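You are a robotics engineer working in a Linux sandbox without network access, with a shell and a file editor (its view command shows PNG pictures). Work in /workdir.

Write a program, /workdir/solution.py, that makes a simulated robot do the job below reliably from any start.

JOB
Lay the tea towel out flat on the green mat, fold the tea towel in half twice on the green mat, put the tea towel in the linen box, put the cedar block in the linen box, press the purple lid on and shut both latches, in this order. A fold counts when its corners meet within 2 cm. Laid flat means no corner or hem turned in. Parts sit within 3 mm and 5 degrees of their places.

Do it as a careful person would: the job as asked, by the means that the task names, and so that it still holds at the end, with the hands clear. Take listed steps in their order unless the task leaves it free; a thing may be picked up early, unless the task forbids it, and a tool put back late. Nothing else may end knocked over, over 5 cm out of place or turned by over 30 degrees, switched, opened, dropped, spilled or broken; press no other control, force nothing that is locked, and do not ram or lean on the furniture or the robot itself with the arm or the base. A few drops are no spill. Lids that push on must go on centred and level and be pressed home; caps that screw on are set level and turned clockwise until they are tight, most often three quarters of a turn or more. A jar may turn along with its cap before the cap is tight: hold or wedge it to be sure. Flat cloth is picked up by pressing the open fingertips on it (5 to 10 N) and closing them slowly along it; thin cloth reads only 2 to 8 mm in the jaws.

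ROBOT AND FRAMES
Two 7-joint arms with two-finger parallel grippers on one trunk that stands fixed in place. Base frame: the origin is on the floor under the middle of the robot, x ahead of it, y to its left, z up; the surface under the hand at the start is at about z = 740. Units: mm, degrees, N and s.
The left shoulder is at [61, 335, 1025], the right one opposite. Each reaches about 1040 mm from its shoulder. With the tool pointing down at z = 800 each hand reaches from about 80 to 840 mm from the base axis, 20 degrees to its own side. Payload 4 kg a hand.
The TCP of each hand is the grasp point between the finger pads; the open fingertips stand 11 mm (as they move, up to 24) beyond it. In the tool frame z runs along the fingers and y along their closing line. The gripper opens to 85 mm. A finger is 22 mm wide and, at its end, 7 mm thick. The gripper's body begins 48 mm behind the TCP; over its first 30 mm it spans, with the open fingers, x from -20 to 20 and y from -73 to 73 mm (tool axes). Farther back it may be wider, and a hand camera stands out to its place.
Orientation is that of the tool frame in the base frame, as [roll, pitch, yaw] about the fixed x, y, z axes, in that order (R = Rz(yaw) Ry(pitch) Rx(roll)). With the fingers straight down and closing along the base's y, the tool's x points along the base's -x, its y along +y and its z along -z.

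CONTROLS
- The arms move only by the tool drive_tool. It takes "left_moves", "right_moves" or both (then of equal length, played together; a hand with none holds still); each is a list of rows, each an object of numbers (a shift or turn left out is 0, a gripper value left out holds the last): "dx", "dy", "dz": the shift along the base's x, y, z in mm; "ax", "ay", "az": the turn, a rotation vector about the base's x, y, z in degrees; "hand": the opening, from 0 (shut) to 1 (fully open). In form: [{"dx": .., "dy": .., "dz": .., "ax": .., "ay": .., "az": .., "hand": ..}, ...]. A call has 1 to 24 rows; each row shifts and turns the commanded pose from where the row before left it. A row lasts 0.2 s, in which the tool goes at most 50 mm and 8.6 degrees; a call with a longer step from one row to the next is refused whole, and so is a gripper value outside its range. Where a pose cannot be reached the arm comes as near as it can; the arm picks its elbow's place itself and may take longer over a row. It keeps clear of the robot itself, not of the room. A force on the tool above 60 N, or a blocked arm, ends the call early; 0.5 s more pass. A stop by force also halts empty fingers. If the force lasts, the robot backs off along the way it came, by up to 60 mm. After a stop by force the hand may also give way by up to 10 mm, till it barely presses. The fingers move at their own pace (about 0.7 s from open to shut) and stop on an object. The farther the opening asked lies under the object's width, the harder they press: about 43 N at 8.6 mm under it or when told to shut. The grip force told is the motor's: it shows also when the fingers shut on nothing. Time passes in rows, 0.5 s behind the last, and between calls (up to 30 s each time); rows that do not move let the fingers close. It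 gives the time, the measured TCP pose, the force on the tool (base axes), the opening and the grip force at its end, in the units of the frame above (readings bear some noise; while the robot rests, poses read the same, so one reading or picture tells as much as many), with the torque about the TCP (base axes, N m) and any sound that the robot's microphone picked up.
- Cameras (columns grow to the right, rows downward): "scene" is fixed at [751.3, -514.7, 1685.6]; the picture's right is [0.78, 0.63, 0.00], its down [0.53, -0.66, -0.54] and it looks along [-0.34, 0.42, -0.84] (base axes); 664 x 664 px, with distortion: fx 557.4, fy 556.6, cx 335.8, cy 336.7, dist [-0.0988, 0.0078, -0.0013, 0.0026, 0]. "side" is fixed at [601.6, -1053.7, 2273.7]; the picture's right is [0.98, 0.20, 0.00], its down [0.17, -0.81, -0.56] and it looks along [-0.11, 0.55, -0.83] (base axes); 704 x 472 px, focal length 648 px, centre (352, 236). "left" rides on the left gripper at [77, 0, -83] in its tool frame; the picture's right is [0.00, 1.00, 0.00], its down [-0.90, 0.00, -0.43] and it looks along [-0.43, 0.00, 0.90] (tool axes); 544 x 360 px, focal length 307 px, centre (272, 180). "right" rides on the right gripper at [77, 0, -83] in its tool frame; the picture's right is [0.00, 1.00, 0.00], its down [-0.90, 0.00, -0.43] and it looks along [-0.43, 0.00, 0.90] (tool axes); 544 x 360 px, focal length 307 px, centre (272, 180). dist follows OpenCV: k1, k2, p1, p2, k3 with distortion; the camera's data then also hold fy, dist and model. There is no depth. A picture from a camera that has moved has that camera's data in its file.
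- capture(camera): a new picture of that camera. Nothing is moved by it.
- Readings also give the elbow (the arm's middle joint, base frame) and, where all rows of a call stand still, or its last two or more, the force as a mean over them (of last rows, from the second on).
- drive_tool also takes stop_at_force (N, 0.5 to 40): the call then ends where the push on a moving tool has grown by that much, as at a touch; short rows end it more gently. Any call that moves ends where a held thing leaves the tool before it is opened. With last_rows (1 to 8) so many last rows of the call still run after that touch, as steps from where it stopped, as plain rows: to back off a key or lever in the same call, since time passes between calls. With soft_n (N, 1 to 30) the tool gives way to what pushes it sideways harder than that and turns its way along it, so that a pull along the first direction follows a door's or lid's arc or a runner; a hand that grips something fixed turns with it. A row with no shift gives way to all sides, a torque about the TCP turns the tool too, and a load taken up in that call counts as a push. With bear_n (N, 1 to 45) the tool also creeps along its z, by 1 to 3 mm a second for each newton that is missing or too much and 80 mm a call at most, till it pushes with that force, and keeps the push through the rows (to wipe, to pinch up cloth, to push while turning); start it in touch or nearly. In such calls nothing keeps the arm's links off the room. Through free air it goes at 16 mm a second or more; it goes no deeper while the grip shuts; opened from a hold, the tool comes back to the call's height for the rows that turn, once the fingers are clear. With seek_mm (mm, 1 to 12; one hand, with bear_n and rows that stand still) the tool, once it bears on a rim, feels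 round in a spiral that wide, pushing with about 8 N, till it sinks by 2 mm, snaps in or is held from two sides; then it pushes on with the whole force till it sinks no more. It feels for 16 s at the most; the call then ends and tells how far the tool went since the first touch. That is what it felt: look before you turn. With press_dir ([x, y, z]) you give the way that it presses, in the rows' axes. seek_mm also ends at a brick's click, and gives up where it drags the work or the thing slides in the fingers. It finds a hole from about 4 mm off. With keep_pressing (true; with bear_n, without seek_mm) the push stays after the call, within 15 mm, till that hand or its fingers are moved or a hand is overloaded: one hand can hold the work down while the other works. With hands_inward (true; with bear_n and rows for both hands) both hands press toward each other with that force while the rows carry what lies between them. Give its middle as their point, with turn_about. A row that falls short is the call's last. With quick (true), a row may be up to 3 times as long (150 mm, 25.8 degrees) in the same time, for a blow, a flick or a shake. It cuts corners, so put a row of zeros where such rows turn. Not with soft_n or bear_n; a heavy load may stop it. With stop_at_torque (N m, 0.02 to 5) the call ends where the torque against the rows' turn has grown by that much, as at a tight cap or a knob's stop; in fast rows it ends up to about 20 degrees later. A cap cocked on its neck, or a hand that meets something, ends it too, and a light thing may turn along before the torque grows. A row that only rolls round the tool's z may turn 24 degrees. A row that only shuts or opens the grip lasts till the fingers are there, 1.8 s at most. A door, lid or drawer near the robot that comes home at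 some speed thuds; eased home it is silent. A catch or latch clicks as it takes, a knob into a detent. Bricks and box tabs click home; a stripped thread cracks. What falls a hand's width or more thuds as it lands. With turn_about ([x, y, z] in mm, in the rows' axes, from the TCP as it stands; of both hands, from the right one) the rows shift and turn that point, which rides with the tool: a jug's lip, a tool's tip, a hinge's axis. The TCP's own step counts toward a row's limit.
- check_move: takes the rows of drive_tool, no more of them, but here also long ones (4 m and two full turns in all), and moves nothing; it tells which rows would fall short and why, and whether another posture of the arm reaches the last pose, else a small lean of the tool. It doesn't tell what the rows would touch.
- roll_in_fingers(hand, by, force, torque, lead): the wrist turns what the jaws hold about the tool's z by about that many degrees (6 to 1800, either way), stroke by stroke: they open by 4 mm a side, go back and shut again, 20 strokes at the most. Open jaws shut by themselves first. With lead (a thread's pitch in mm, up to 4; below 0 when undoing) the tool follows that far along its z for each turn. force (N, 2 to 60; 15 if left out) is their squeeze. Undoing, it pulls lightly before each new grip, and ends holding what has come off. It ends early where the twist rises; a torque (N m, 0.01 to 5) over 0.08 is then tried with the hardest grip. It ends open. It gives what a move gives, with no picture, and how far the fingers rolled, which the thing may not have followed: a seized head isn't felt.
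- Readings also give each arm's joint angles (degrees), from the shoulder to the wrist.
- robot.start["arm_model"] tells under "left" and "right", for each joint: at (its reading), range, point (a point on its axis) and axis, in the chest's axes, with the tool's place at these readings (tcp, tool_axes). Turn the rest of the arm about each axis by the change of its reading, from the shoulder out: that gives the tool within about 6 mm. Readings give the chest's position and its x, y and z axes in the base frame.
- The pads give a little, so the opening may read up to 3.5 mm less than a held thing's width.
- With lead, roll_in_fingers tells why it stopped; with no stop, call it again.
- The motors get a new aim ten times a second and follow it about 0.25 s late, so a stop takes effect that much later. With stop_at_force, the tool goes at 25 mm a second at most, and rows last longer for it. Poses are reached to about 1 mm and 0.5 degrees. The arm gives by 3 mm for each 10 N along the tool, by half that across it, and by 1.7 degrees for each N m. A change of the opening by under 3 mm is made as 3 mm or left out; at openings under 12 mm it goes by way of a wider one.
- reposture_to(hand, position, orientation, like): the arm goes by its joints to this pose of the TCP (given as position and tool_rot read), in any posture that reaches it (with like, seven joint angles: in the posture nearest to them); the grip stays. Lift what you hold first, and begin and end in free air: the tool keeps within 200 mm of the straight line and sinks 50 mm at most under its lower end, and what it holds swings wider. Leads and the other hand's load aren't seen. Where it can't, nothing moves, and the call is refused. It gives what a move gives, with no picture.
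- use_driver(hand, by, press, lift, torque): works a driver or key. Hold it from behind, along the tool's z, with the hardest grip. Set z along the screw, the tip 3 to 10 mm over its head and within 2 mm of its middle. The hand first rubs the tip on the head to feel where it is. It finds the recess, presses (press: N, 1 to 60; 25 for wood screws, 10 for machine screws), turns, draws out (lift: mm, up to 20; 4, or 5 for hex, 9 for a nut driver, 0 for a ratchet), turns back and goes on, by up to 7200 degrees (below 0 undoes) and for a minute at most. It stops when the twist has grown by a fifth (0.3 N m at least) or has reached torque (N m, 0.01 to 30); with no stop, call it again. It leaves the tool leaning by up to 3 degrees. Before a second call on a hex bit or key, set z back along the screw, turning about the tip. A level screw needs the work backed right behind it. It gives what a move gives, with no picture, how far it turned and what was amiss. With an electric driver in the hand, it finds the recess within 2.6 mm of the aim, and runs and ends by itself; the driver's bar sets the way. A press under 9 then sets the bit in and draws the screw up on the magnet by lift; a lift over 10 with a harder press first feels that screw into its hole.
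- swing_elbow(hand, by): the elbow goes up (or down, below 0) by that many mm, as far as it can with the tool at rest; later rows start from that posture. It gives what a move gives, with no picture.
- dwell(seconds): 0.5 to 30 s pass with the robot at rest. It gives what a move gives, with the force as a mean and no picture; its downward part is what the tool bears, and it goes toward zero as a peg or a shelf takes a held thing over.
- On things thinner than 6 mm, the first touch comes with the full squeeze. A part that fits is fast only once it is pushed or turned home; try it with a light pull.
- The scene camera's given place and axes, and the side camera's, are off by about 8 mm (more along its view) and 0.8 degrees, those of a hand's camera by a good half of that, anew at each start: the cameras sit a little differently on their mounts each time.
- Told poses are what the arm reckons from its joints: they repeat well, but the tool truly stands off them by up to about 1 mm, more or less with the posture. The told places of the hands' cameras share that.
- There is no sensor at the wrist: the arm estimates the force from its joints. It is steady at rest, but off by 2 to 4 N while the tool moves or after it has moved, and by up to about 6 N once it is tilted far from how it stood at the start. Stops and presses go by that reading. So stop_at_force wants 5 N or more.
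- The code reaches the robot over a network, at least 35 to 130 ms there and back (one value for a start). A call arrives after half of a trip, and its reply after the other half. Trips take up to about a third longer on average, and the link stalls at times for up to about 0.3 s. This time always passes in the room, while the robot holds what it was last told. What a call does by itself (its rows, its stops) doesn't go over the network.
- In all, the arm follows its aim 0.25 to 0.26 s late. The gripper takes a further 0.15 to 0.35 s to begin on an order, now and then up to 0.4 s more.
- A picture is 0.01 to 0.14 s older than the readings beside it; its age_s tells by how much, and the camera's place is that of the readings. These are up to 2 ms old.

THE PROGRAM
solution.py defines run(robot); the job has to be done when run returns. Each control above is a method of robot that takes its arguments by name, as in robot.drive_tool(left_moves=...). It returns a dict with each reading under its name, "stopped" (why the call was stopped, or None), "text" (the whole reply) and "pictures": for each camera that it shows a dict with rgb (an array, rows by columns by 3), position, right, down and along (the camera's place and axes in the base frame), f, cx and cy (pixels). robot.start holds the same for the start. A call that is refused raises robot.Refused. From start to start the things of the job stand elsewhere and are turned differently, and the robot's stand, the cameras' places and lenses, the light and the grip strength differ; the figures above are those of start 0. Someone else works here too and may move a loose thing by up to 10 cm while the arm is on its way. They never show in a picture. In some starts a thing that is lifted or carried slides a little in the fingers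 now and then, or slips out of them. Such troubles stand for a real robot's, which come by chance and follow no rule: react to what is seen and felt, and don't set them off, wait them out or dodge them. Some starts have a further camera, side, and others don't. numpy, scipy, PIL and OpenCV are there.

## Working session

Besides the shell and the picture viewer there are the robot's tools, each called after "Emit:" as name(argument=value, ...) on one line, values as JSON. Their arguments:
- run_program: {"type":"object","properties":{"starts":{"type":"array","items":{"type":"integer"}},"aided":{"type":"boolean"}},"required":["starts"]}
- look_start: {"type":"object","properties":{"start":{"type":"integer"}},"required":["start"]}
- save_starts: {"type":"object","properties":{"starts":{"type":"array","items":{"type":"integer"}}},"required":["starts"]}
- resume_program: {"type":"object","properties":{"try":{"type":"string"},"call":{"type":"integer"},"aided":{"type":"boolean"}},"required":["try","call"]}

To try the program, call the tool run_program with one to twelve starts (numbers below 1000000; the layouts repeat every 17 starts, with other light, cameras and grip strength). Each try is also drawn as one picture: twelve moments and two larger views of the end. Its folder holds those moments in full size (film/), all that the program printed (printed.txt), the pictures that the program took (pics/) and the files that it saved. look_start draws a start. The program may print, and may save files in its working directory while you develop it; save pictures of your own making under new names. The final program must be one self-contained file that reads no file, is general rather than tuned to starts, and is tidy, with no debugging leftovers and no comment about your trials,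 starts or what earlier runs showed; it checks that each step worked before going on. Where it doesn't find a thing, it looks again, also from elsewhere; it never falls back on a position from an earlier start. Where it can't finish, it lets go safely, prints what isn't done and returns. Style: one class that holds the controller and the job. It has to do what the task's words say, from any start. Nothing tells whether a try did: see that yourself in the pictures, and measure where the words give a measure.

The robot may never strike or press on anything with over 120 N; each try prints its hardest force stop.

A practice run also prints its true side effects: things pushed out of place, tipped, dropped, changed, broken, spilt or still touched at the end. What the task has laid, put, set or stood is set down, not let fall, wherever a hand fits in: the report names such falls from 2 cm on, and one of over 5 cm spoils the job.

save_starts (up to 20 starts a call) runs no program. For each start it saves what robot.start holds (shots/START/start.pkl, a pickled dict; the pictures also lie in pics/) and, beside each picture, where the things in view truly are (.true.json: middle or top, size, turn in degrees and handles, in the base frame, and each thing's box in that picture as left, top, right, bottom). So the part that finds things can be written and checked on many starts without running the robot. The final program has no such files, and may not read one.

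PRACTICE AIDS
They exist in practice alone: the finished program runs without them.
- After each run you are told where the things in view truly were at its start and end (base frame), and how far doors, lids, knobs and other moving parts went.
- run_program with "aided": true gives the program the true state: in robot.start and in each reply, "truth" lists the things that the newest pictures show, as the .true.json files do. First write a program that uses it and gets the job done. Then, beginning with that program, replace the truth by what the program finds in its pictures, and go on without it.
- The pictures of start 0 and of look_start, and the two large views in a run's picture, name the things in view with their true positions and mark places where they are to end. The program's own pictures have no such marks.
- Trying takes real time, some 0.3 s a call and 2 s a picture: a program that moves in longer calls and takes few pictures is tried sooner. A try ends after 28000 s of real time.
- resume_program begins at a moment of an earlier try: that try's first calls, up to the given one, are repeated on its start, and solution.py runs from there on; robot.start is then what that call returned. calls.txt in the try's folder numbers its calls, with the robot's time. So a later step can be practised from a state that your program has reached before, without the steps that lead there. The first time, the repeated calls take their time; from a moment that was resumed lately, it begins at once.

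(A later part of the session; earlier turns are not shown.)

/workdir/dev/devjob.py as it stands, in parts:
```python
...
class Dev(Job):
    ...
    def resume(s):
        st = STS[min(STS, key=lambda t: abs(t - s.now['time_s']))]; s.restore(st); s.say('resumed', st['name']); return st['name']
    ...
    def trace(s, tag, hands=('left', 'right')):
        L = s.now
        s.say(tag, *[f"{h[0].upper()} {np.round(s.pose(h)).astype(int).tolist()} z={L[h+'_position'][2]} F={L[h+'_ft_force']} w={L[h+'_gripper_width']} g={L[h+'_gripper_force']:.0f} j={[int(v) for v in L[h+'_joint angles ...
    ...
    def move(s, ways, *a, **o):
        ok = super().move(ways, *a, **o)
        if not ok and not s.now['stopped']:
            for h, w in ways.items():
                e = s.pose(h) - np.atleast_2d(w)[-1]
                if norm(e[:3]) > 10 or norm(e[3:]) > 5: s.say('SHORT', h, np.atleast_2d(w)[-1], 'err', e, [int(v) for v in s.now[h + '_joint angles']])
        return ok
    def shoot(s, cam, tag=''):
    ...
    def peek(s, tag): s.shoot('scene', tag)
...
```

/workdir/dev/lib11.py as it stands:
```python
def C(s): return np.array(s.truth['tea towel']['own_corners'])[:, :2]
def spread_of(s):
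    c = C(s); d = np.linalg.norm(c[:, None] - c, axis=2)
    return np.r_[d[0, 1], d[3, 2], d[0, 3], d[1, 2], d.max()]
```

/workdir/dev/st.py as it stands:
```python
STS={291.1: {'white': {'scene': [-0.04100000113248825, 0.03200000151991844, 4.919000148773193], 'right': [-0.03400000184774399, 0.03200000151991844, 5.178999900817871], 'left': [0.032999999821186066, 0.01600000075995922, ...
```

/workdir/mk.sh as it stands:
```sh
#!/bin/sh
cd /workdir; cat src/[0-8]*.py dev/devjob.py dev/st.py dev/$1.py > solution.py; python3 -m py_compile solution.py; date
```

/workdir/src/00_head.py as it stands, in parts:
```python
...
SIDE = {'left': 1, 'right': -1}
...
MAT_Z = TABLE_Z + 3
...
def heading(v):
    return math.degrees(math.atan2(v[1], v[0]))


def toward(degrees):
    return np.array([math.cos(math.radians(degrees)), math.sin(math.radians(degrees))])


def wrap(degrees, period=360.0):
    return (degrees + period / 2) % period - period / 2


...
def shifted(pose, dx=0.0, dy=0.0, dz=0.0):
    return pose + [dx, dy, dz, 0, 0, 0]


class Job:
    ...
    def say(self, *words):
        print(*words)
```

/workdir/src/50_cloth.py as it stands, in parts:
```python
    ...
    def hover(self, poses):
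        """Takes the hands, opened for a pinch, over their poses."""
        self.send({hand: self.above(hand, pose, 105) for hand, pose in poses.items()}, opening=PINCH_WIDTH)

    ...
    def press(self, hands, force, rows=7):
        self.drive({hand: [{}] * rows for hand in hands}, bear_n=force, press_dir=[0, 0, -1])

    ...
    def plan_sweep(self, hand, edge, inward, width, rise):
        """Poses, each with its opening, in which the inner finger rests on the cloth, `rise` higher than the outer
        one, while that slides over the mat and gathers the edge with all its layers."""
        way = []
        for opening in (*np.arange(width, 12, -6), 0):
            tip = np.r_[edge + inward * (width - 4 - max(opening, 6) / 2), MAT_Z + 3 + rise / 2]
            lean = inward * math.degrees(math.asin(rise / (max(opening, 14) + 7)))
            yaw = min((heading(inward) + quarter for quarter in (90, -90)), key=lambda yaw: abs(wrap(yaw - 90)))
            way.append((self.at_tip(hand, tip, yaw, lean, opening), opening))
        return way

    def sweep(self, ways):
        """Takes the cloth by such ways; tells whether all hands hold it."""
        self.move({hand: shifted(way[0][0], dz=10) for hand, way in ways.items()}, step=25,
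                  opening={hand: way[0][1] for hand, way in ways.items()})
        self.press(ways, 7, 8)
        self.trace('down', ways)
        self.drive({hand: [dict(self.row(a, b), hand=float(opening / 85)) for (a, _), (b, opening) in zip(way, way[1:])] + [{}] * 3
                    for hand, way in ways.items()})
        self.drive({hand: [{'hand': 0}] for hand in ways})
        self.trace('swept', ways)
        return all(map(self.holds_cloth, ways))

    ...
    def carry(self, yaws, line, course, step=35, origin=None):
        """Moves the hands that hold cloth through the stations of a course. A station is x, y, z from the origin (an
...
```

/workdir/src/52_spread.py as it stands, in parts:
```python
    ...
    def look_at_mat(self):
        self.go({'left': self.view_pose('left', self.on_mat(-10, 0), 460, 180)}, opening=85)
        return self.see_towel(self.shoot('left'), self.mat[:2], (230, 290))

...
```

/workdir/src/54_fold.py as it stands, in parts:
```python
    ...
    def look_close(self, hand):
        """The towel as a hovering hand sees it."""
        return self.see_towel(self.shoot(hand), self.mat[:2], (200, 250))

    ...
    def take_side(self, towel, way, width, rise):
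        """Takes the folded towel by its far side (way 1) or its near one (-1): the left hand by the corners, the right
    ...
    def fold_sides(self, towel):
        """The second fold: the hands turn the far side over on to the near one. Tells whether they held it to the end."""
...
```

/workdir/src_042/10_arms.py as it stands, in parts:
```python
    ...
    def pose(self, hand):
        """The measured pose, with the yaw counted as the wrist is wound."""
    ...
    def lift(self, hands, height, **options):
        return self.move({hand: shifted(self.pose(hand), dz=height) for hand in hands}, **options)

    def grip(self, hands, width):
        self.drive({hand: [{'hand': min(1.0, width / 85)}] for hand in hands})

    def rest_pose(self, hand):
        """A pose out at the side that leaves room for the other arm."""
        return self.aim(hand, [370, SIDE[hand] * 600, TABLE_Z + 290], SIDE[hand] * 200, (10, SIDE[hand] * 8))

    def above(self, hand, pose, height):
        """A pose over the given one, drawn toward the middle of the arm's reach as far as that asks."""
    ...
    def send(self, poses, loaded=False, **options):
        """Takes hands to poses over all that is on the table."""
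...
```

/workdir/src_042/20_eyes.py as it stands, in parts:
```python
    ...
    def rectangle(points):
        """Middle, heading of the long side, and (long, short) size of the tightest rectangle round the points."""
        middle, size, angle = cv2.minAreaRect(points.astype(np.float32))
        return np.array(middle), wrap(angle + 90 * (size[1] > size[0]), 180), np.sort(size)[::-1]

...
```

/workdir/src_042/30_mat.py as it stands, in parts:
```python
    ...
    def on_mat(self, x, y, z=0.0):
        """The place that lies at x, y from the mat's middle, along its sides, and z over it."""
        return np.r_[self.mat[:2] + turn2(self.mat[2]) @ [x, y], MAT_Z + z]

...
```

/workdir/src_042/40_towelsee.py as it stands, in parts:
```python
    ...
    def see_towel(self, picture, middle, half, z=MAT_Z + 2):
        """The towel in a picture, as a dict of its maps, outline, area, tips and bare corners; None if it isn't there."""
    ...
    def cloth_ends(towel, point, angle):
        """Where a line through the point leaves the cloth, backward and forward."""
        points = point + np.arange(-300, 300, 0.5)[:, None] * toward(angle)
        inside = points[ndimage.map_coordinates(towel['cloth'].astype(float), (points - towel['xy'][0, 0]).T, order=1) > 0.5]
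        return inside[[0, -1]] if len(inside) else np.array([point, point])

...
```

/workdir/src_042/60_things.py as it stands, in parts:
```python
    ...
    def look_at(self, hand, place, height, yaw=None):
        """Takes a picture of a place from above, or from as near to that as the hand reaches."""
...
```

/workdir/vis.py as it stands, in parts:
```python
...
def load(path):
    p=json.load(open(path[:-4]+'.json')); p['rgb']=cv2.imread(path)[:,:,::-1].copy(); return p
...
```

```bash
cd /workdir
python3 - <<'E'
import re
p='/workdir/src/50_cloth.py'; t=open(p).read()
t=t.replace("""        self.move({hand: shifted(way[0][0], dz=10) for hand, way in ways.items()}, step=25,
                  opening={hand: way[0][1] for hand, way in ways.items()})
        self.press(ways, 7, 8)
""","""        self.move({hand: shifted(way[0][0], dz=15) for hand, way in ways.items()}, step=25,
                  opening={hand: way[0][1] for hand, way in ways.items()})
        self.move({hand: shifted(way[0][0], dz=-3) for hand, way in ways.items()}, step=6)
        self.trace('touch', ways)
        self.press(ways, 7, 5)
""")
t=t.replace("""            yaw = min((heading(inward) + quarter for quarter in (90, -90)), key=lambda yaw: abs(wrap(yaw - 90)))
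""","""            yaw = min((heading(inward) + quarter for quarter in (90, -90)), key=lambda yaw: abs(wrap(yaw - 135)))
""")
open(p,'w').write(t)
E
cat > dev/e49_.py <<'E'
def pack1(s, towel, box, inset=50, width=52, rise=3, flip=1):
    h = 'right'
    middle, angle, _ = s.rectangle(towel['outline']); angle = s.mat[2] + wrap(angle - s.mat[2], 90)
    near, out = -toward(angle), toward(angle + 90)
    reach, length = (np.max((towel['outline'] - middle) @ axis) - 2 for axis in (near, out))
    edge = middle + out * length + near * (reach - inset)
    s.send({'left': s.rest_pose('left')})
    s.hover({h: s.plan_sweep(h, edge, -out, width, rise)[0][0]})
    close = s.look_close(h); e2 = s.cloth_ends(close, edge, heading(out))[1]; s.say('edge', edge, e2); edge = e2
    s.sweep({h: s.plan_sweep(h, edge, -out, width, rise)}); s.shoot(h, 'swept')
    yaw = s.pose(h)[3]; L = 197 - width + 6
    o = np.r_[edge - out * 197, angle + 90]
    s.carry({h: yaw}, (0, 0), [(L * math.cos(math.radians(a)), 0, 8 + L * math.sin(math.radians(a))) for a in (10, 30, 55, 80)] + [(20, 0, L + 95)], step=25, origin=o)
    s.peek('up'); s.trace('up', [h])
    side = 69 - inset
    y = {h: -90 + box[2]}
    s.carry(y, (0, 0), [(-88, -side, L + 95)], origin=box); s.peek('over')
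    s.carry(y, (0, 0), [(-98 + L * math.cos(math.radians(a)), -side, 9 + L * math.sin(math.radians(a))) for a in (85, 70, 50, 30, 12, 2)], step=20, origin=box)
    s.trace('in', [h]); s.peek('in'); s.shoot(h, 'in')
    s.grip([h], 62); s.shoot(h, 'open')
    s.lift([h], 50, step=15); s.shoot(h, 'lifted')
    s.lift([h], 80)
def run(robot):
    s = Dev(robot); s.resume()
    try:
        t = s.see_towel(s.shoot('left'), s.mat[:2], (230, 290))
        ok = s.fold_sides(t); s.say('STEP F2', ok)
        t = s.look_at_mat(); s.say('RES2', spread_of(s), *s.rectangle(t['outline']), t['area'])
        box = np.r_[s.on_mat(35, -348)[:2], 0]
        pack1(s, t, box)
        s.look_at('right', box, 330, -90); s.say('RES3', spread_of(s))
    except Exception:
        import traceback; s.say(traceback.format_exc()[-600:])
E
cat dev/lib11.py dev/e49_.py > dev/e49.py; ./mk.sh e49
```

```text
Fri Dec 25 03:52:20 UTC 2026
```

Emit:
resume_program(try="043_start35", call=136, aided=true)

```text
start 35: the program ran to its end; ended at 360 s after 41 calls; force stops 0; side effects: none; picture: runs/047_start35/film.png
truly, at the start (base frame, mm): tea towel middle [680.0, -32.0, 763.0], its own corners [[689.0, 81.0, 742.0], [627.0, -49.0, 741.0], [682.0, -138.0, 741.0], [767.0, 14.0, 742.0]], 20% lying open; green mat top [440.0, 30.0, 743.0], turned -90.0 degrees; linen box top [475.0, -318.0, 744.0], turned -180.0 degrees; cedar block middle [641.0, 254.0, 749.0], turned -107.0 degrees; linen box lid middle [440.0, 388.0, 749.0], turned -180.0 degrees; linen box middle [475.0, -318.0, 775.0], turned -180.0 degrees; linen box right latch middle [312.0, -318.0, 784.0], turned to 118.0 degrees (shut 0.0, open 120.0); linen box left latch middle [639.0, -318.0, 784.0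], turned to 118.0 degrees (shut 0.0, open 120.0); tennis ball middle [700.0, -206.0, 778.0], turned 95.0 degrees; ball dish middle [700.0, -206.0, 755.0], turned -85.0 degrees
truly, at the end (base frame, mm): tea towel middle [477.0, -309.0, 757.0], its own corners [[557.0, -375.0, 777.0], [376.0, -292.0, 781.0], [594.0, -361.0, 767.0], [576.0, -378.0, 744.0]], 25% lying open; green mat top [440.0, 30.0, 743.0], turned -90.0 degrees; linen box top [475.0, -318.0, 744.0], turned -180.0 degrees; cedar block middle [641.0, 254.0, 749.0], turned -107.0 degrees; linen box lid middle [440.0, 388.0, 749.0], turned -180.0 degrees; linen box middle [475.0, -318.0, 775.0], turned -180.0 degrees; linen box left latch middle [639.0, -318.0, 784.0], turned to 118.1 degrees (shut 0.0, open 120.0); linen box right latch middle [312.0, -318.0, 784.0], turned to 118.1 degrees (shut 0.0, open 120.0); pawn middle [445.0, 777.0, 760.0], turned -83.0 degrees; tennis ball middle [700.0, -206.0, 778.0], turned 95.0 degrees; die middle [502.0, 777.0, 751.0], turned -85.0 degrees; pawn middle [445.0, 833.0, 760.0], turned -97.0 degrees; ball dish middle [700.0, -206.0, 755.0], turned -85.0 degrees; dice shaker middle [565.0, 777.0, 760.0], turned -87.0 degrees; counter tub middle [502.0, 833.0, 757.0], turned -92.0 degrees; yellow t-shirt middle [775.0, -584.0, 776.0], its own corners (two of the hem, then the upper outer ends) [[706.0, -586.0, 745.0], [763.0, -584.0, 745.0], [803.0, -681.0, 745.0], [714.0, -505.0, 750.0]], the middle of its top edge [882.0, -599.0, 746.0], 21% lying open
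truly, parts that move: linen box right latch turns from 0 (shut) to 120 (open) degrees: 118 at the start, 118 to 118.1 on the way, 118.1 at the end; linen box left latch turns from 0 (shut) to 120 (open) degrees: 118 at the start, 118 to 118.1 on the way, 118.1 at the end
```

```bash
cd /workdir; cut -c1-250 runs/047_start35/log.txt | sed -E 's/j=\[[^]]*\]//g'; python3 dev/t_f.py 047 35 sprung,look_at_mat,swept,up,over,in,open,lifted,look_at 360 4 resumed
```

```text
[291s 0r] resumed 043_start35:23
[291s 1r] cap 1 left run [[299,110,746],[304,110,744],[581,111,744],[572,113,745]] 0.5 754.0
[297s 7r] cap 2 left look_close [[299,110,746],[304,110,744],[581,111,744],[572,113,745]] 0.5 754.0
[297s 7r] side left [582.0, 102.3] [580.0, 101.2]
[297s 8r] cap 3 right look_close [[299,110,746],[304,110,744],[581,111,744],[572,113,745]] 0.5 754.0
[297s 9r] side right [583.4, -50.0] [580.9, -50.0]
[301s 14r] touch L [561,101,766,91,-2,0] z=766.0 F=[0.8,-0.8,1.4] w=48.4 g=0  R [562,-50,765,-269,-2,0] z=765.2 F=[-1.2,1.3,3.4] w=48.4 g=0  
[302s 20r] down L [561,101,766,91,-2,0] z=765.5 F=[-0.3,0.1,7.4] w=48.8 g=2  R [562,-50,765,-270,-2,0] z=765.1 F=[-1.1,1.1,6.9] w=48.4 g=0  
[306s 38r] swept L [543,99,769,91,-5,0] z=768.8 F=[2.4,-1.7,6.9] w=7.2 g=25  R [545,-50,768,-269,-5,1] z=768.4 F=[1.9,1.2,4.7] w=5.2 g=28  
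[316s 96r] cap 4 scene sprung [[301,108,745],[304,109,744],[320,107,765],[299,106,750]] 0.3 765.0
[320s 107r] pat L [312,99,772,90,0,1] z=772.4 F=[-0.1,-0.3,-1.1] w=0.0 g=32  R [311,-53,773,-270,0,0] z=772.6 F=[-1.4,1.2,3.1] w=0.0 g=34  
[321s 112r] STEP F2 True
[325s 117r] cap 5 left look_at_mat [[301,108,745],[304,109,744],[319,105,764],[299,107,749]] 0.3 764.0
[325s 118r] RES2 [3.2, 20.1, 2.2, 15.5, 20.1] [369.7, 12.0] -90.0 [206.0, 146.0] 29262.0
[334s 127r] cap 6 right look_close [[301,108,745],[304,109,744],[319,105,764],[299,107,749]] 0.3 764.0
[334s 128r] edge [348.7, 113.0] [348.7, 112.0]
[338s 137r] touch R [349,92,766,-180,0,-3] z=765.6 F=[-0.3,0.6,3.8] w=52.4 g=0  
[340s 144r] down R [349,92,765,-180,0,-3] z=765.1 F=[-0.5,0.0,6.8] w=52.8 g=2  
[343s 162r] swept R [350,74,771,-180,0,-8] z=771.2 F=[0.2,5.0,9.0] w=8.0 g=36  
[343s 163r] cap 7 right swept [[316,92,752],[315,82,744],[316,77,778],[315,90,769]] 0.2 778.0
[346s 190r] cap 8 scene up [[311,-53,983],[364,-41,837],[315,-71,1016],[307,-55,1002]] 0.1 1016.0
[346s 190r] up R [347,-68,1008,-180,0,0] z=1008.5 F=[-1.2,1.4,-1.2] w=6.4 g=29  
[350s 205r] cap 9 scene over [[374,-373,984],[339,-311,834],[394,-367,1021],[377,-376,1009]] 0.1 1021.0
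[354s 226r] in R [530,-337,781,-90,0,0] z=781.4 F=[-1.0,0.8,3.5] w=6.0 g=27  
[354s 228r] cap 10 scene in [[508,-361,757],[375,-292,781],[536,-366,790],[517,-375,779]] 0.2 793.0
[354s 230r] cap 11 right in [[508,-361,757],[375,-292,781],[536,-366,790],[517,-375,779]] 0.2 793.0
[356s 238r] cap 12 right open [[506,-374,762],[374,-292,780],[559,-373,791],[568,-379,767]] 0.2 797.0
[357s 247r] cap 13 right lifted [[558,-375,777],[376,-292,780],[594,-361,767],[576,-378,744]] 0.2 793.0
[360s 255r] cap 14 right look_at [[557,-375,777],[376,-292,781],[594,-361,767],[576,-378,744]] 0.2 793.0
[360s 255r] RES3 [199.1, 24.8, 19.2, 228.7, 228.7]
```

View /workdir/v/a.png

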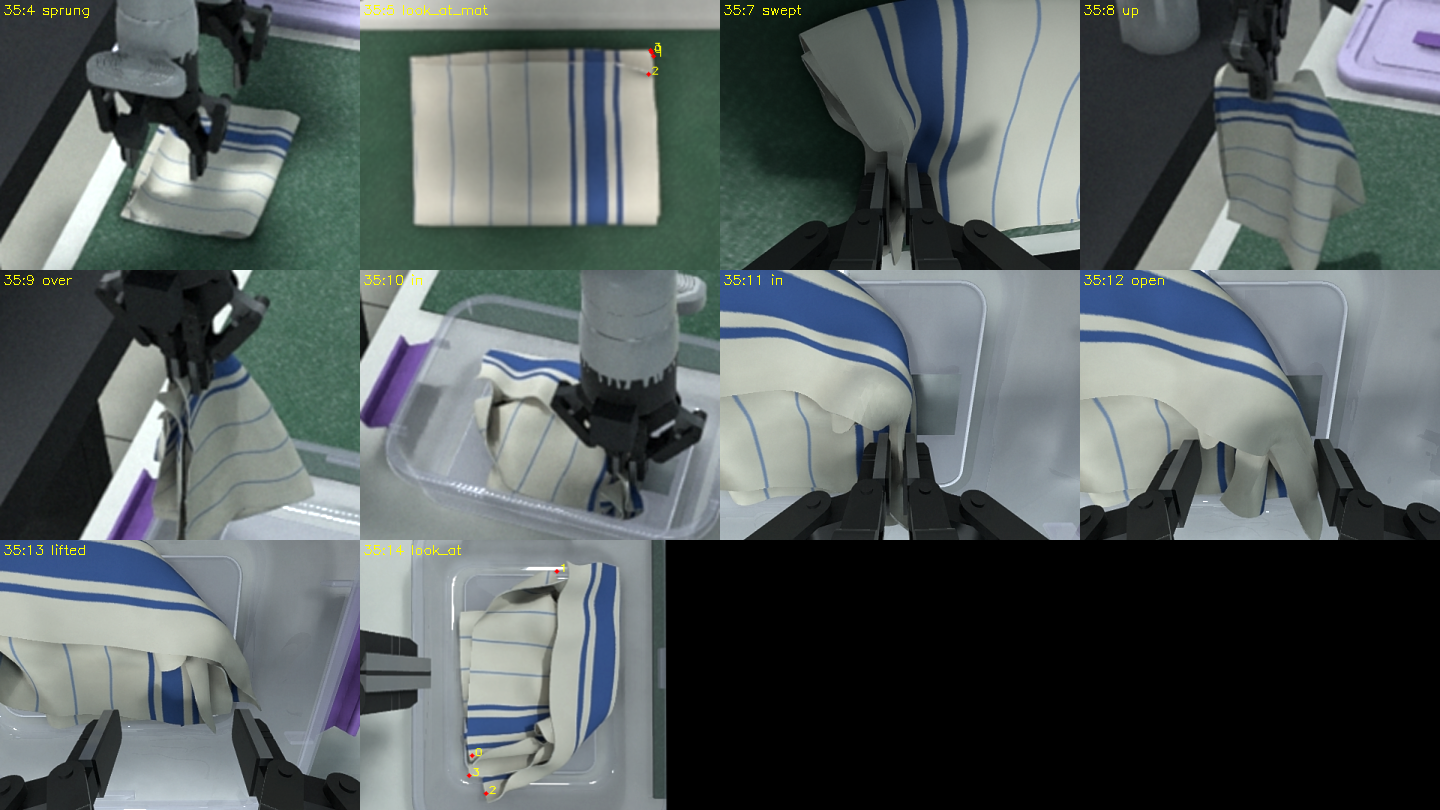

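```bash
cd /workdir
grep -E "STEP|RES|box|block" runs/043_start35/log.txt | cut -c1-220 | tail -14
cat > dev/e50_.py <<'E'
def hem(s, outward, height):
    s.grip(SIDE, 60); s.peek('open')
    s.lift(SIDE, 35, step=20); s.peek('sprung')
    base = {h: s.pose(h) for h in SIDE}
    at = lambda d, z: {h: shifted(p, *outward * d, MAT_Z + z + 24 - p[2]) for h, p in base.items()}
    s.move(at(3, 45), opening=0, settle=3)
    s.move(at(3, 10), step=10); s.peek('behind')
    s.move(at(25, 9), step=5); s.peek('ironed')
    s.press(SIDE, 8, 8); s.trace('pressed'); s.peek('pressed')
    s.lift(SIDE, 25, step=10); s.peek('off')
    s.move({hand: s.above(hand, s.pose(hand), 90) for hand in SIDE}, step=30)
def pack2(s, towel, box):
    origin = s.take_side(towel, 1, 46, 3)
    if origin is None: return False
    yaws, span = {hand: s.pose(hand)[3] for hand in SIDE}, s.span(); s.shoot('left', 'swept'); s.shoot('right', 'swept')
    L = 98
    arc = lambda a: (L * math.cos(math.radians(a)), 9 + L * math.sin(math.radians(a)))
    s.carry(yaws, (0, span), [(arc(a)[0] - 69, 0, arc(a)[1]) for a in (10, 35, 60, 85)] + [(-50, 0, 150)], step=20, origin=origin); s.peek('up'); s.trace('up')
    for turn in (22, 45, 68, 90):
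        turned = dict(left=90 + s.mat[2] + turn, right=-270 + s.mat[2] + turn)
        s.carry(turned, toward(90 + turn) * span, [(-100 + 1.4 * turn, -turn * 1.3, 150 + turn / 2.5)])
    s.carry(turned, (-span, 0), [(0, 150, 186), (0, 66, 186)], step=20, origin=box); s.peek('over'); s.trace('over')
    s.carry(turned, (-span, 0), [(0, 69 - arc(a)[0], arc(a)[1] + 1) for a in (85, 68, 50, 30, 14, 3)], step=15, origin=box)
    s.trace('in'); s.peek('in')
    s.grip(SIDE, 56); s.peek('open'); s.lift(SIDE, 40, step=15)
    s.move({hand: s.above(hand, s.pose(hand), 70) for hand in SIDE}, step=30)
    return True
def run(robot):
    s = Dev(robot); s.resume(); s.unfold_hem = lambda o, h: hem(s, o, h)
    try:
        t = s.see_towel(s.shoot('left'), s.mat[:2], (230, 290))
        ok = s.fold_sides(t); s.say('STEP F2', ok)
        t = s.look_at_mat(); s.say('RES2', spread_of(s), *s.rectangle(t['outline']), t['area'])
        box = np.r_[s.on_mat(35, -348)[:2], 0]
        s.say(pack2(s, t, box))
        s.look_at('right', box, 330, -90); s.say('RES3', spread_of(s))
    except Exception:
        import traceback; s.say(traceback.format_exc()[-600:])
E
cat dev/lib11.py dev/e50_.py > dev/e50.py; ./mk.sh e50
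```

```text
[247s 765r] STEP FLAT
[288s 899r] STEP F1 True
[291s 904r] RES1 [5.4, 9.3, 273.0, 277.0, 282.0] [440.8, 12.2] 0.8 [285.1, 204.2] 57236.0
[333s 1060r] STEP F2 True
[344s 1072r] RES2 [15.0, 10.2, 33.2, 26.2, 33.2] [498.7, 13.4] 88.7 [214.2, 158.6] 30743.0
[368s 1158r] STEP IN True 1
[373s 1165r] RES3 [9.4, 7.5, 16.1, 21.1, 21.8]
[385s 1181r] cap 37 left take_block [[384,-265,746],[377,-271,748],[379,-262,767],[383,-266,762]] 0.2 783.0
[390s 1186r] block L [640,245,794,253,5,17] z=794.0 F=[-0.6,-2.3,-3.4] w=30.0 g=43 j=[24,52,13,76,8,52,-94] 
[410s 1232r] RES4 [8.6, 16.2, 12.2, 19.9, 22.9]
[498s 1366r] x lid [473.0, -354.0, 807.0] 175.0 0 box [473.0, -354.0, 775.0] 175.0 latches 118.4 118.6
[551s 1447r] x lid [472.0, -353.0, 807.0] 174.0 0 box [472.0, -353.0, 775.0] 174.0 latches -0.0 -0.0
[555s 1452r] x lid [472.0, -353.0, 807.0] 174.0 0 box [472.0, -353.0, 775.0] 174.0 latches -0.0 -0.0
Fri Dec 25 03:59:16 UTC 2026
```

Emit:
resume_program(try="043_start35", call=136, aided=true)

```text
start 35: the program ran to its end; ended at 375 s after 55 calls; force stops 0; side effects: none; picture: runs/048_start35/film.png
truly, at the start (base frame, mm): tea towel middle [680.0, -32.0, 763.0], its own corners [[689.0, 81.0, 742.0], [627.0, -49.0, 741.0], [682.0, -138.0, 741.0], [767.0, 14.0, 742.0]], 20% lying open; green mat top [440.0, 30.0, 743.0], turned -90.0 degrees; linen box top [475.0, -318.0, 744.0], turned -180.0 degrees; cedar block middle [641.0, 254.0, 749.0], turned -107.0 degrees; linen box lid middle [440.0, 388.0, 749.0], turned -180.0 degrees; linen box middle [475.0, -318.0, 775.0], turned -180.0 degrees; linen box right latch middle [312.0, -318.0, 784.0], turned to 118.0 degrees (shut 0.0, open 120.0); linen box left latch middle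 [639.0, -318.0, 784.0], turned to 118.0 degrees (shut 0.0, open 120.0); tennis ball middle [700.0, -206.0, 778.0], turned 95.0 degrees; ball dish middle [700.0, -206.0, 755.0], turned -85.0 degrees
truly, at the end (base frame, mm): tea towel middle [482.0, -316.0, 751.0], its own corners [[384.0, -261.0, 744.0], [391.0, -245.0, 744.0], [392.0, -314.0, 744.0], [384.0, -293.0, 744.0]], 27% lying open; green mat top [440.0, 30.0, 743.0], turned -90.0 degrees; linen box top [475.0, -318.0, 744.0], turned -180.0 degrees; cedar block middle [641.0, 254.0, 749.0], turned -107.0 degrees; linen box lid middle [440.0, 388.0, 749.0], turned -180.0 degrees; linen box middle [475.0, -318.0, 775.0], turned -180.0 degrees; linen box left latch middle [639.0, -318.0, 784.0], turned to 118.2 degrees (shut 0.0, open 120.0); linen box right latch middle [312.0, -318.0, 784.0], turned to 118.2 degrees (shut 0.0, open 120.0); pawn middle [445.0, 777.0, 760.0], turned -83.0 degrees; tennis ball middle [700.0, -206.0, 778.0], turned 95.0 degrees; die middle [502.0, 777.0, 751.0], turned -85.0 degrees; pawn middle [445.0, 833.0, 760.0], turned -97.0 degrees; ball dish middle [700.0, -206.0, 755.0], turned -85.0 degrees; dice shaker middle [565.0, 777.0, 760.0], turned -87.0 degrees; counter tub middle [502.0, 833.0, 757.0], turned -92.0 degrees; yellow t-shirt middle [775.0, -584.0, 776.0], its own corners (two of the hem, then the upper outer ends) [[706.0, -586.0, 745.0], [763.0, -584.0, 745.0], [803.0, -681.0, 745.0], [714.0, -505.0, 750.0]], the middle of its top edge [882.0, -599.0, 746.0], 21% lying open
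truly, parts that move: linen box right latch turns from 0 (shut) to 120 (open) degrees: 118 at the start, 118 to 118.2 on the way, 118.2 at the end; linen box left latch turns from 0 (shut) to 120 (open) degrees: 118 at the start, 118 to 118.2 on the way, 118.2 at the end
```

```bash
cd /workdir; cut -c1-250 runs/048_start35/log.txt | sed -E 's/j=\[[^]]*\]//g'; python3 dev/t_f.py 048 35 sprung,ironed,look_at_mat,swept,up,over,in,look_at 360 4 resumed
```

```text
[291s 0r] resumed 043_start35:23
[291s 1r] cap 1 left run [[299,110,746],[304,110,744],[581,111,744],[572,113,745]] 0.5 754.0
[297s 12r] cap 2 left look_close [[299,110,746],[304,110,744],[581,111,744],[572,113,745]] 0.5 754.0
[297s 13r] side left [582.0, 102.3] [580.0, 101.2]
[297s 14r] cap 3 right look_close [[299,110,746],[304,110,744],[581,111,744],[572,113,745]] 0.5 754.0
[297s 14r] side right [583.4, -50.0] [580.9, -50.0]
[301s 23r] touch L [561,101,766,91,-2,0] z=765.8 F=[1.3,-0.9,1.5] w=48.4 g=0  R [561,-50,766,-270,-2,0] z=765.6 F=[-1.4,1.3,2.1] w=48.4 g=0  
[302s 29r] down L [561,101,765,91,-2,0] z=765.3 F=[0.6,-0.3,6.7] w=48.8 g=2  R [561,-50,765,-270,-2,0] z=765.3 F=[-2.8,0.3,6.7] w=48.4 g=1  
[306s 52r] swept L [544,100,769,91,-5,0] z=768.8 F=[2.9,-0.3,6.3] w=11.6 g=37  R [544,-51,768,-270,-5,0] z=768.4 F=[0.3,1.5,6.4] w=5.2 g=29  
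[313s 95r] cap 4 scene open [[302,108,746],[304,109,744],[319,110,759],[313,108,765]] 0.3 766.0
[314s 101r] cap 5 scene sprung [[302,108,746],[304,109,744],[318,110,758],[302,109,755]] 0.3 765.0
[317s 115r] cap 6 scene behind [[302,108,746],[304,109,744],[318,110,758],[302,109,755]] 0.3 765.0
[319s 124r] cap 7 scene ironed [[302,108,746],[304,109,744],[317,111,750],[302,109,756]] 0.3 758.0
[321s 134r] pressed L [317,99,771,91,0,0] z=771.2 F=[-0.3,0.8,7.4] w=0.0 g=33  R [318,-52,771,-269,0,0] z=771.3 F=[-0.5,-0.7,8.5] w=0.0 g=34  
[321s 135r] cap 8 scene pressed [[302,108,745],[305,109,744],[317,111,746],[301,109,746]] 0.3 758.0
[322s 143r] cap 9 scene off [[302,108,746],[304,109,744],[316,111,750],[302,109,755]] 0.3 758.0
[323s 145r] STEP F2 True
[327s 152r] cap 10 left look_at_mat [[302,108,746],[304,109,744],[316,111,750],[302,109,755]] 0.3 758.0
[327s 153r] RES2 [2.2, 14.1, 1.0, 12.2, 14.3] [371.7, 11.5] -90.0 [205.0, 144.0] 28923.0
[333s 160r] unwind right [173.7, -45.0, 104.9, 88.7, 40.6, 81.9, -161.9] [37.659541161173806, 25, 0, 100, 0, 70, np.float64(-127.65954116117382)]
[340s 168r] unwound [39.4, 23.8, 3.4, 90.6, -1.5, 65.5, -125.8]
[341s 171r] cap 11 left look_close [[302,108,746],[304,109,744],[316,111,750],[302,109,755]] 0.3 758.0
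[341s 171r] side left [441.7, 100.0] [442.7, 103.0]
[341s 172r] cap 12 right look_close [[302,108,746],[304,109,744],[316,111,750],[302,109,755]] 0.3 758.0
[341s 172r] side right [441.7, -54.0] [441.7, -54.0]
[344s 179r] touch L [425,103,768,90,-3,0] z=767.9 F=[-0.9,1.0,3.8] w=44.8 g=1  R [424,-54,767,-270,-3,0] z=766.7 F=[1.2,1.7,3.9] w=44.8 g=0  
[346s 187r] down L [425,103,767,90,-4,0] z=767.4 F=[-0.2,1.6,8.2] w=45.2 g=2  R [424,-54,766,-270,-3,0] z=766.4 F=[0.4,1.1,6.9] w=44.8 g=0  
[349s 215r] swept L [410,102,771,90,-8,0] z=770.6 F=[3.2,0.3,7.4] w=4.0 g=42  R [409,-53,770,-270,-8,0] z=770.3 F=[1.9,4.0,6.6] w=8.8 g=33  
[349s 216r] cap 13 left swept [[296,108,745],[299,109,744],[309,110,752],[296,109,755]] 0.2 773.0
[349s 217r] cap 14 right swept [[296,108,745],[299,109,744],[309,110,752],[296,109,755]] 0.2 773.0
[353s 240r] cap 15 scene up [[299,109,770],[306,106,768],[293,104,793],[291,107,774]] 0.1 913.0
[353s 240r] up L [320,102,914,90,0,0] z=913.8 F=[-0.2,-3.7,-1.4] w=4.0 g=43  R [320,-54,914,-270,0,0] z=914.3 F=[-0.5,4.6,-0.9] w=3.6 g=12  
[360s 293r] cap 16 scene over [[389,-254,809],[392,-244,808],[397,-269,832],[391,-264,812]] 0.1 952.0
[360s 293r] over L [399,-247,953,180,1,-2] z=952.7 F=[2.4,2.5,-0.5] w=4.0 g=43  R [555,-252,953,-180,0,0] z=953.4 F=[-1.8,1.9,1.1] w=3.6 g=12  
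[364s 326r] in L [396,-342,783,180,4,-9] z=783.0 F=[3.0,0.3,1.8] w=4.0 g=43  R [554,-347,782,-180,0,0] z=782.5 F=[-3.5,-0.2,3.4] w=3.6 g=12  
[364s 328r] cap 17 scene in [[382,-264,744],[387,-253,744],[393,-309,744],[383,-295,744]] 0.2 781.0
[366s 339r] cap 18 scene open [[384,-261,744],[391,-244,744],[392,-314,744],[385,-294,744]] 0.2 776.0
[368s 344r] True
[375s 351r] cap 19 right look_at [[384,-261,744],[391,-245,744],[392,-314,744],[384,-293,744]] 0.3 767.0
[375s 351r] RES3 [17.5, 22.5, 32.0, 69.0, 69.0]
```

View /workdir/v/a.png

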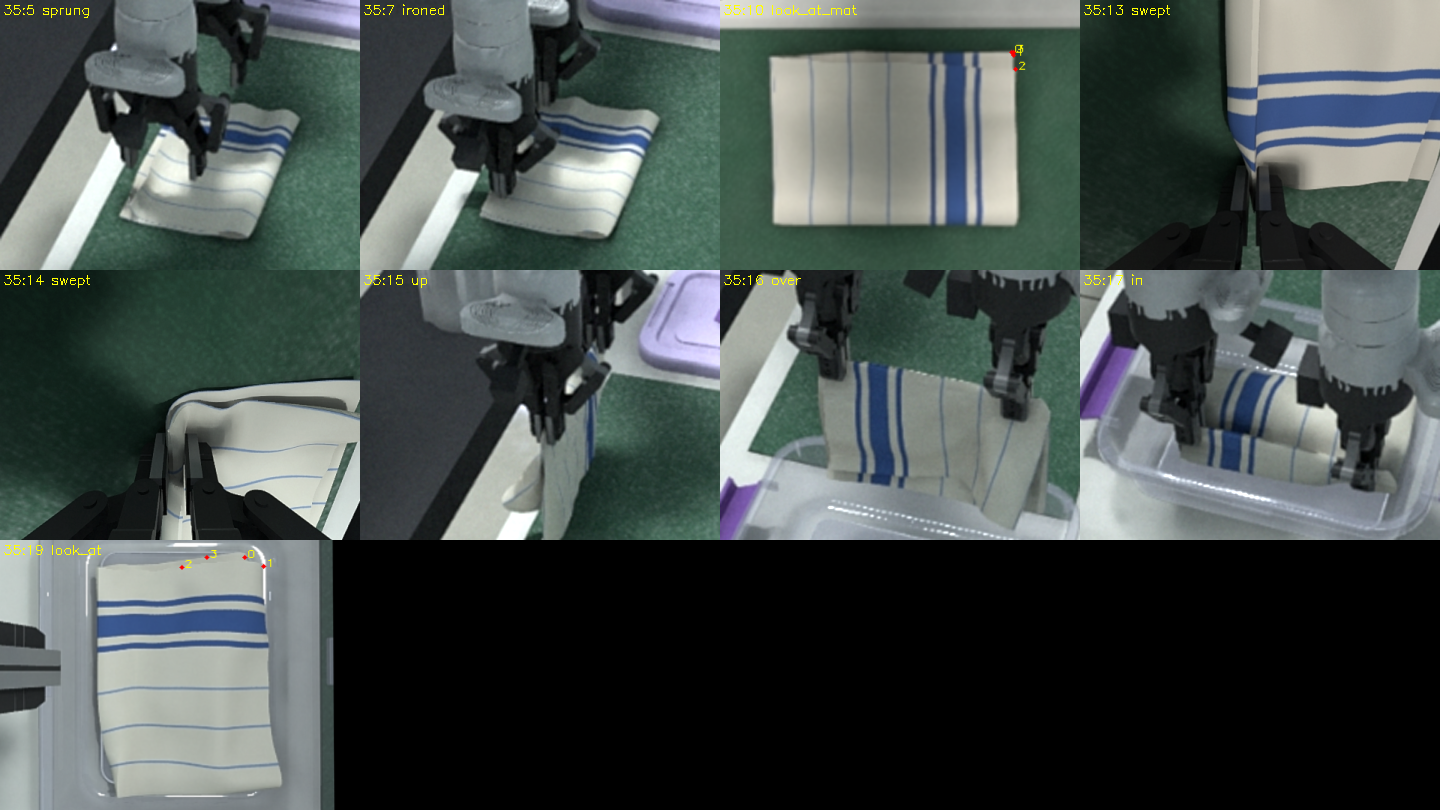

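```bash
cd /workdir
python3 - <<'E'
import pickle,glob
for f in sorted(glob.glob('runs/043_start35/c0[2-6]*.pkl')):
    c=pickle.load(open(f,'rb')); b=[t for t in c['truth'] or [] if t['name']=='linen box' and 'centre' in t]
    if b and int(f[-7:-4])>=30: print(f[-8:],c['tag'],c['last']['time_s'],b[-1]['centre'],b[-1]['yaw'],end=' | ')
E
grep -E "^\[(4[0-9][0-9])s" runs/043_start35/log.txt | cut -c1-200 | sed -E 's/j=\[[^]]*\]//g' | grep -v " cap "
```

```text
c030.pkl look_close 349.3 [475.0, -318.0, 775.0] -180.0 | c031.pkl look_close 349.3 [475.0, -318.0, 775.0] -180.0 | c032.pkl over 360.8 [475.0, -318.0, 775.0] -180.0 | c033.pkl in 364.7 [471.0, -355.0, 775.0] 175.0 | c034.pkl look_at 373.2 [471.0, -355.0, 775.0] 175.0 | c035.pkl look_at 374.2 [471.0, -355.0, 775.0] 175.0 | c036.pkl look_at 379.5 [471.0, -355.0, 775.0] 175.0 | c037.pkl take_block 385.2 [471.0, -355.0, 775.0] 175.0 | c038.pkl look_at 408.4 [471.0, -355.0, 775.0] 175.0 | c039.pkl look_at 410.4 [471.0, -355.0, 775.0] 175.0 | c040.pkl look_at 415.7 [471.0, -355.0, 775.0] 175.0 | c041.pkl look_at 417.3 [471.0, -355.0, 775.0] 175.0 | c042.pkl look_at 418.7 [471.0, -355.0, 775.0] 175.0 | c043.pkl take_lid 422.5 [471.0, -355.0, 775.0] 175.0 | c044.pkl lid_slide 432.0 [471.0, -355.0, 775.0] 175.0 | c045.pkl look_at 441.5 [471.0, -355.0, 775.0] 175.0 | c046.pkl look_at 442.8 [471.0, -355.0, 775.0] 175.0 | c047.pkl look_at 444.1 [471.0, -355.0, 775.0] 175.0 | c048.pkl look_at 448.0 [471.0, -355.0, 775.0] 175.0 | c049.pkl look_at 449.4 [471.0, -355.0, 775.0] 175.0 | c050.pkl look_at 455.5 [471.0, -355.0, 775.0] 175.0 | c051.pkl take_lid 460.1 [471.0, -355.0, 775.0] 175.0 | c052.pkl lid_slide 470.8 [471.0, -355.0, 775.0] 175.0 | c053.pkl look_at 482.0 [472.0, -354.0, 775.0] 175.0 | c054.pkl look_at 483.2 [472.0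, -354.0, 775.0] 175.0 | c055.pkl look_at 485.4 [472.0, -354.0, 775.0] 175.0 | c056.pkl look_at 497.8 [473.0, -354.0, 775.0] 175.0 | c057.pkl x 497.8 [473.0, -354.0, 775.0] 175.0 | c058.pkl look_at 550.8 [472.0, -353.0, 775.0] 174.0 | c059.pkl x 550.8 [472.0, -353.0, 775.0] 174.0 | c060.pkl x 554.8 [472.0, -353.0, 775.0] 174.0 | [410s 1232r] RES4 [8.6, 16.2, 12.2, 19.9, 22.9]
[419s 1245r] lid [440.3, 386.8, 752.1, 0.1, -0.3, 0.8]
[422s 1249r] handle [439.3, 386.8, 752.1, 0.2, 0.0, 0.0] [440.3, 386.8, 752.1, 0.1, -0.0, 0.0]
[427s 1257r] gripped L [440,387,774,180,0,0] z=773.6 F=[-1.6,1.5,5.0] w=26.8 g=43  
[436s 1274r] lid down (0, 0) 0.1
[444s 1291r] lid [430.2, 39.4, 754.9, 0.8, 0.3, 1.4]
[460s 1312r] handle [430.0, 41.9, 754.9, 0.8, 0.0, 0.0] [430.2, 39.4, 754.9, 0.8, 0.0, 0.0]
[465s 1318r] gripped R [430,42,777,-179,0,0] z=777.0 F=[-0.9,0.1,3.9] w=26.8 g=42  
[475s 1335r] SOUND heard snap
[475s 1335r] lid down (0, 0) 0.3
[485s 1350r] lid [473.0, -353.4, 810.2, -4.9, 0.5, 0.5]
[494s 1359r] press R [474,-352,837,-185,0,0] z=836.9 F=[-8.0,0.6,32.9] w=0.0 g=33  
[494s 1361r] SHORT right [473.6, -352.5, 916.9, -184.8, 0.3, -0.3] err [-0.1, -0.5, -14.0, 0.0, 0.0, 0.1] [-4, 23, -2, 105, 1, 50, -2]
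[498s 1365r] latches 163.0 162.0 [0.0, 0.0]
[498s 1366r] x lid [473.0, -354.0, 807.0] 175.0 0 box [473.0, -354.0, 775.0] 175.0 latches 118.4 118.6
```

```bash
cd /workdir && python3 - <<'E'
import pickle,glob
for r in ['030_start2']+[f'043_start{k}' for k in range(34,46)]+['048_start35']:
    out=[]
    for f in sorted(glob.glob(f'runs/{r}/c*.pkl')):
        c=pickle.load(open(f,'rb')); b=[t for t in c['truth'] or [] if t['name']=='linen box' and 'centre' in t]
        if b:
            v=(b[-1]['centre'][:2],b[-1]['yaw'])
            if not out or out[-1][1]!=v: out.append((c.get('tag'),v))
    print(r,out[:5])
E
python3 dev/t_f.py 043 35 over,in 520 2
```

```text
030_start2 [('run', ([474.0, -332.0], 174.0)), ('run', ([475.0, -333.0], 174.0))]
043_start34 [('calibrate', ([425.0, -368.0], -180.0))]
043_start35 [('calibrate', ([475.0, -318.0], -180.0)), ('in', ([471.0, -355.0], 175.0)), ('look_at', ([472.0, -354.0], 175.0)), ('look_at', ([473.0, -354.0], 175.0)), ('look_at', ([472.0, -353.0], 174.0))]
043_start36 [('calibrate', ([475.0, -318.0], -180.0))]
043_start37 [('calibrate', ([425.0, -368.0], -180.0)), ('look_at', ([426.0, -369.0], 179.0))]
043_start38 [('calibrate', ([425.0, -318.0], -180.0))]
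043_start39 [('calibrate', ([525.0, -318.0], 180.0))]
043_start40 [('calibrate', ([425.0, -368.0], -180.0))]
043_start41 [('calibrate', ([425.0, -368.0], -180.0))]
043_start42 [('calibrate', ([475.0, -368.0], -180.0))]
043_start43 [('calibrate', ([425.0, -368.0], -180.0))]
043_start44 [('calibrate', ([425.0, -368.0], 180.0))]
043_start45 [('calibrate', ([525.0, -318.0], -180.0))]
048_start35 [('run', ([475.0, -318.0], -180.0))]
```

View /workdir/v/a.png

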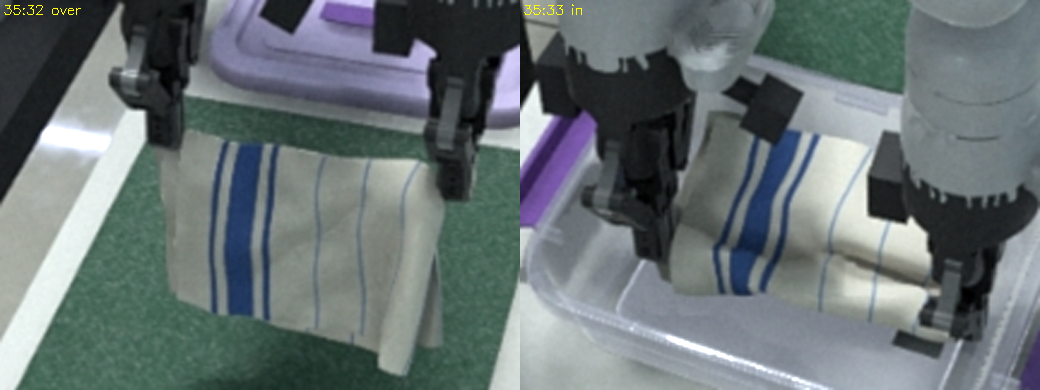

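```bash
cd /workdir
grep -n -E "^ *(2[89]|3[0-9])[ :.]" runs/046_start35/calls.txt | cut -c1-200 | head; tail -22 runs/046_start35/calls.txt | cut -c1-200; cat runs/046_start35/printed.txt | head; grep -h -E "SHORT|NOTE" runs/043_start*/log.txt | cut -c1-210 | sed -E 's/^\[[^]]*\] //' | sort | uniq -c | sort -rn | head -30
```

```text
28:28 51.1 s drive_tool
29:29 59.7 s drive_tool
30:30 59.8 s capture
31:31 64.8 s drive_tool
32:32 66.3 s drive_tool
33:33 68.2 s drive_tool
34:34 76.4 s drive_tool
35:35 77.2 s drive_tool
36:36 77.9 s drive_tool
37:37 78.7 s drive_tool
160 333.4 s drive_tool
161 333.5 s capture
162 333.5 s capture
163 336.9 s drive_tool
164 338.0 s drive_tool
165 339.1 s drive_tool
166 340.3 s drive_tool
167 341.4 s drive_tool
168 341.5 s capture
169 343.8 s drive_tool
170 347.6 s drive_tool
171 349.7 s drive_tool
172 349.8 s capture
173 349.8 s capture
174 351.4 s drive_tool
175 352.5 s drive_tool
176 352.5 s capture
177 354.2 s drive_tool
178 356.8 s drive_tool
179 358.1 s drive_tool
180 363.7 s drive_tool
181 363.7 s capture
      1 SHORT right [570.2, -366.2, 779.1, -179.8, 0.0, -0.0] err [-0.6, 273.2, 183.1, 0.2, -0.1, -0.0] [26, 38, 2, 67, -1, 74, -23]
      1 SHORT right [567.5, -66.8, 970.0, -270.1, -0.1, -0.2] err [0.8, -1.6, -16.6, 0.0, 0.1, 0.1] [175, -62, 94, 67, 63, 96, -153]
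      1 SHORT right [473.6, -352.5, 916.9, -184.8, 0.3, -0.3] err [-0.1, -0.5, -14.0, 0.0, 0.0, 0.1] [-4, 23, -2, 105, 1, 50, -2]
      1 SHORT left [516.8, -305.0, 898.1, 260.7, 12.3, -16.3] err [-7.7, 5.9, -27.5, -0.1, -1.7, 1.4] [57, 61, 10, 41, -10, 60, -130]
      1 SHORT left [408.9, 260.7, 957.1, 160.1, 0.0, -0.0] err [-2.0, -196.2, 147.6, -0.0, 8.0, -11.9] [61, 7, 32, 90, -11, 70, -6]
      1 SHORT left [378.9, -362.2, 778.6, 180.2, 5.0, -10.9] err [2.4, 281.8, 184.5, -1.1, -4.9, 11.0] [30, 38, -39, 76, 24, 73, -69]
      1 NOTE stopped in row 7 (right hand): the held thing left the tool; the commanded pose is now the measured one
      1 NOTE stopped in row 6 (left hand): the held thing left the tool; the commanded pose is now the measured one
      1 NOTE stopped in row 2 (right hand): the held thing left the tool; the commanded pose is now the measured one
```

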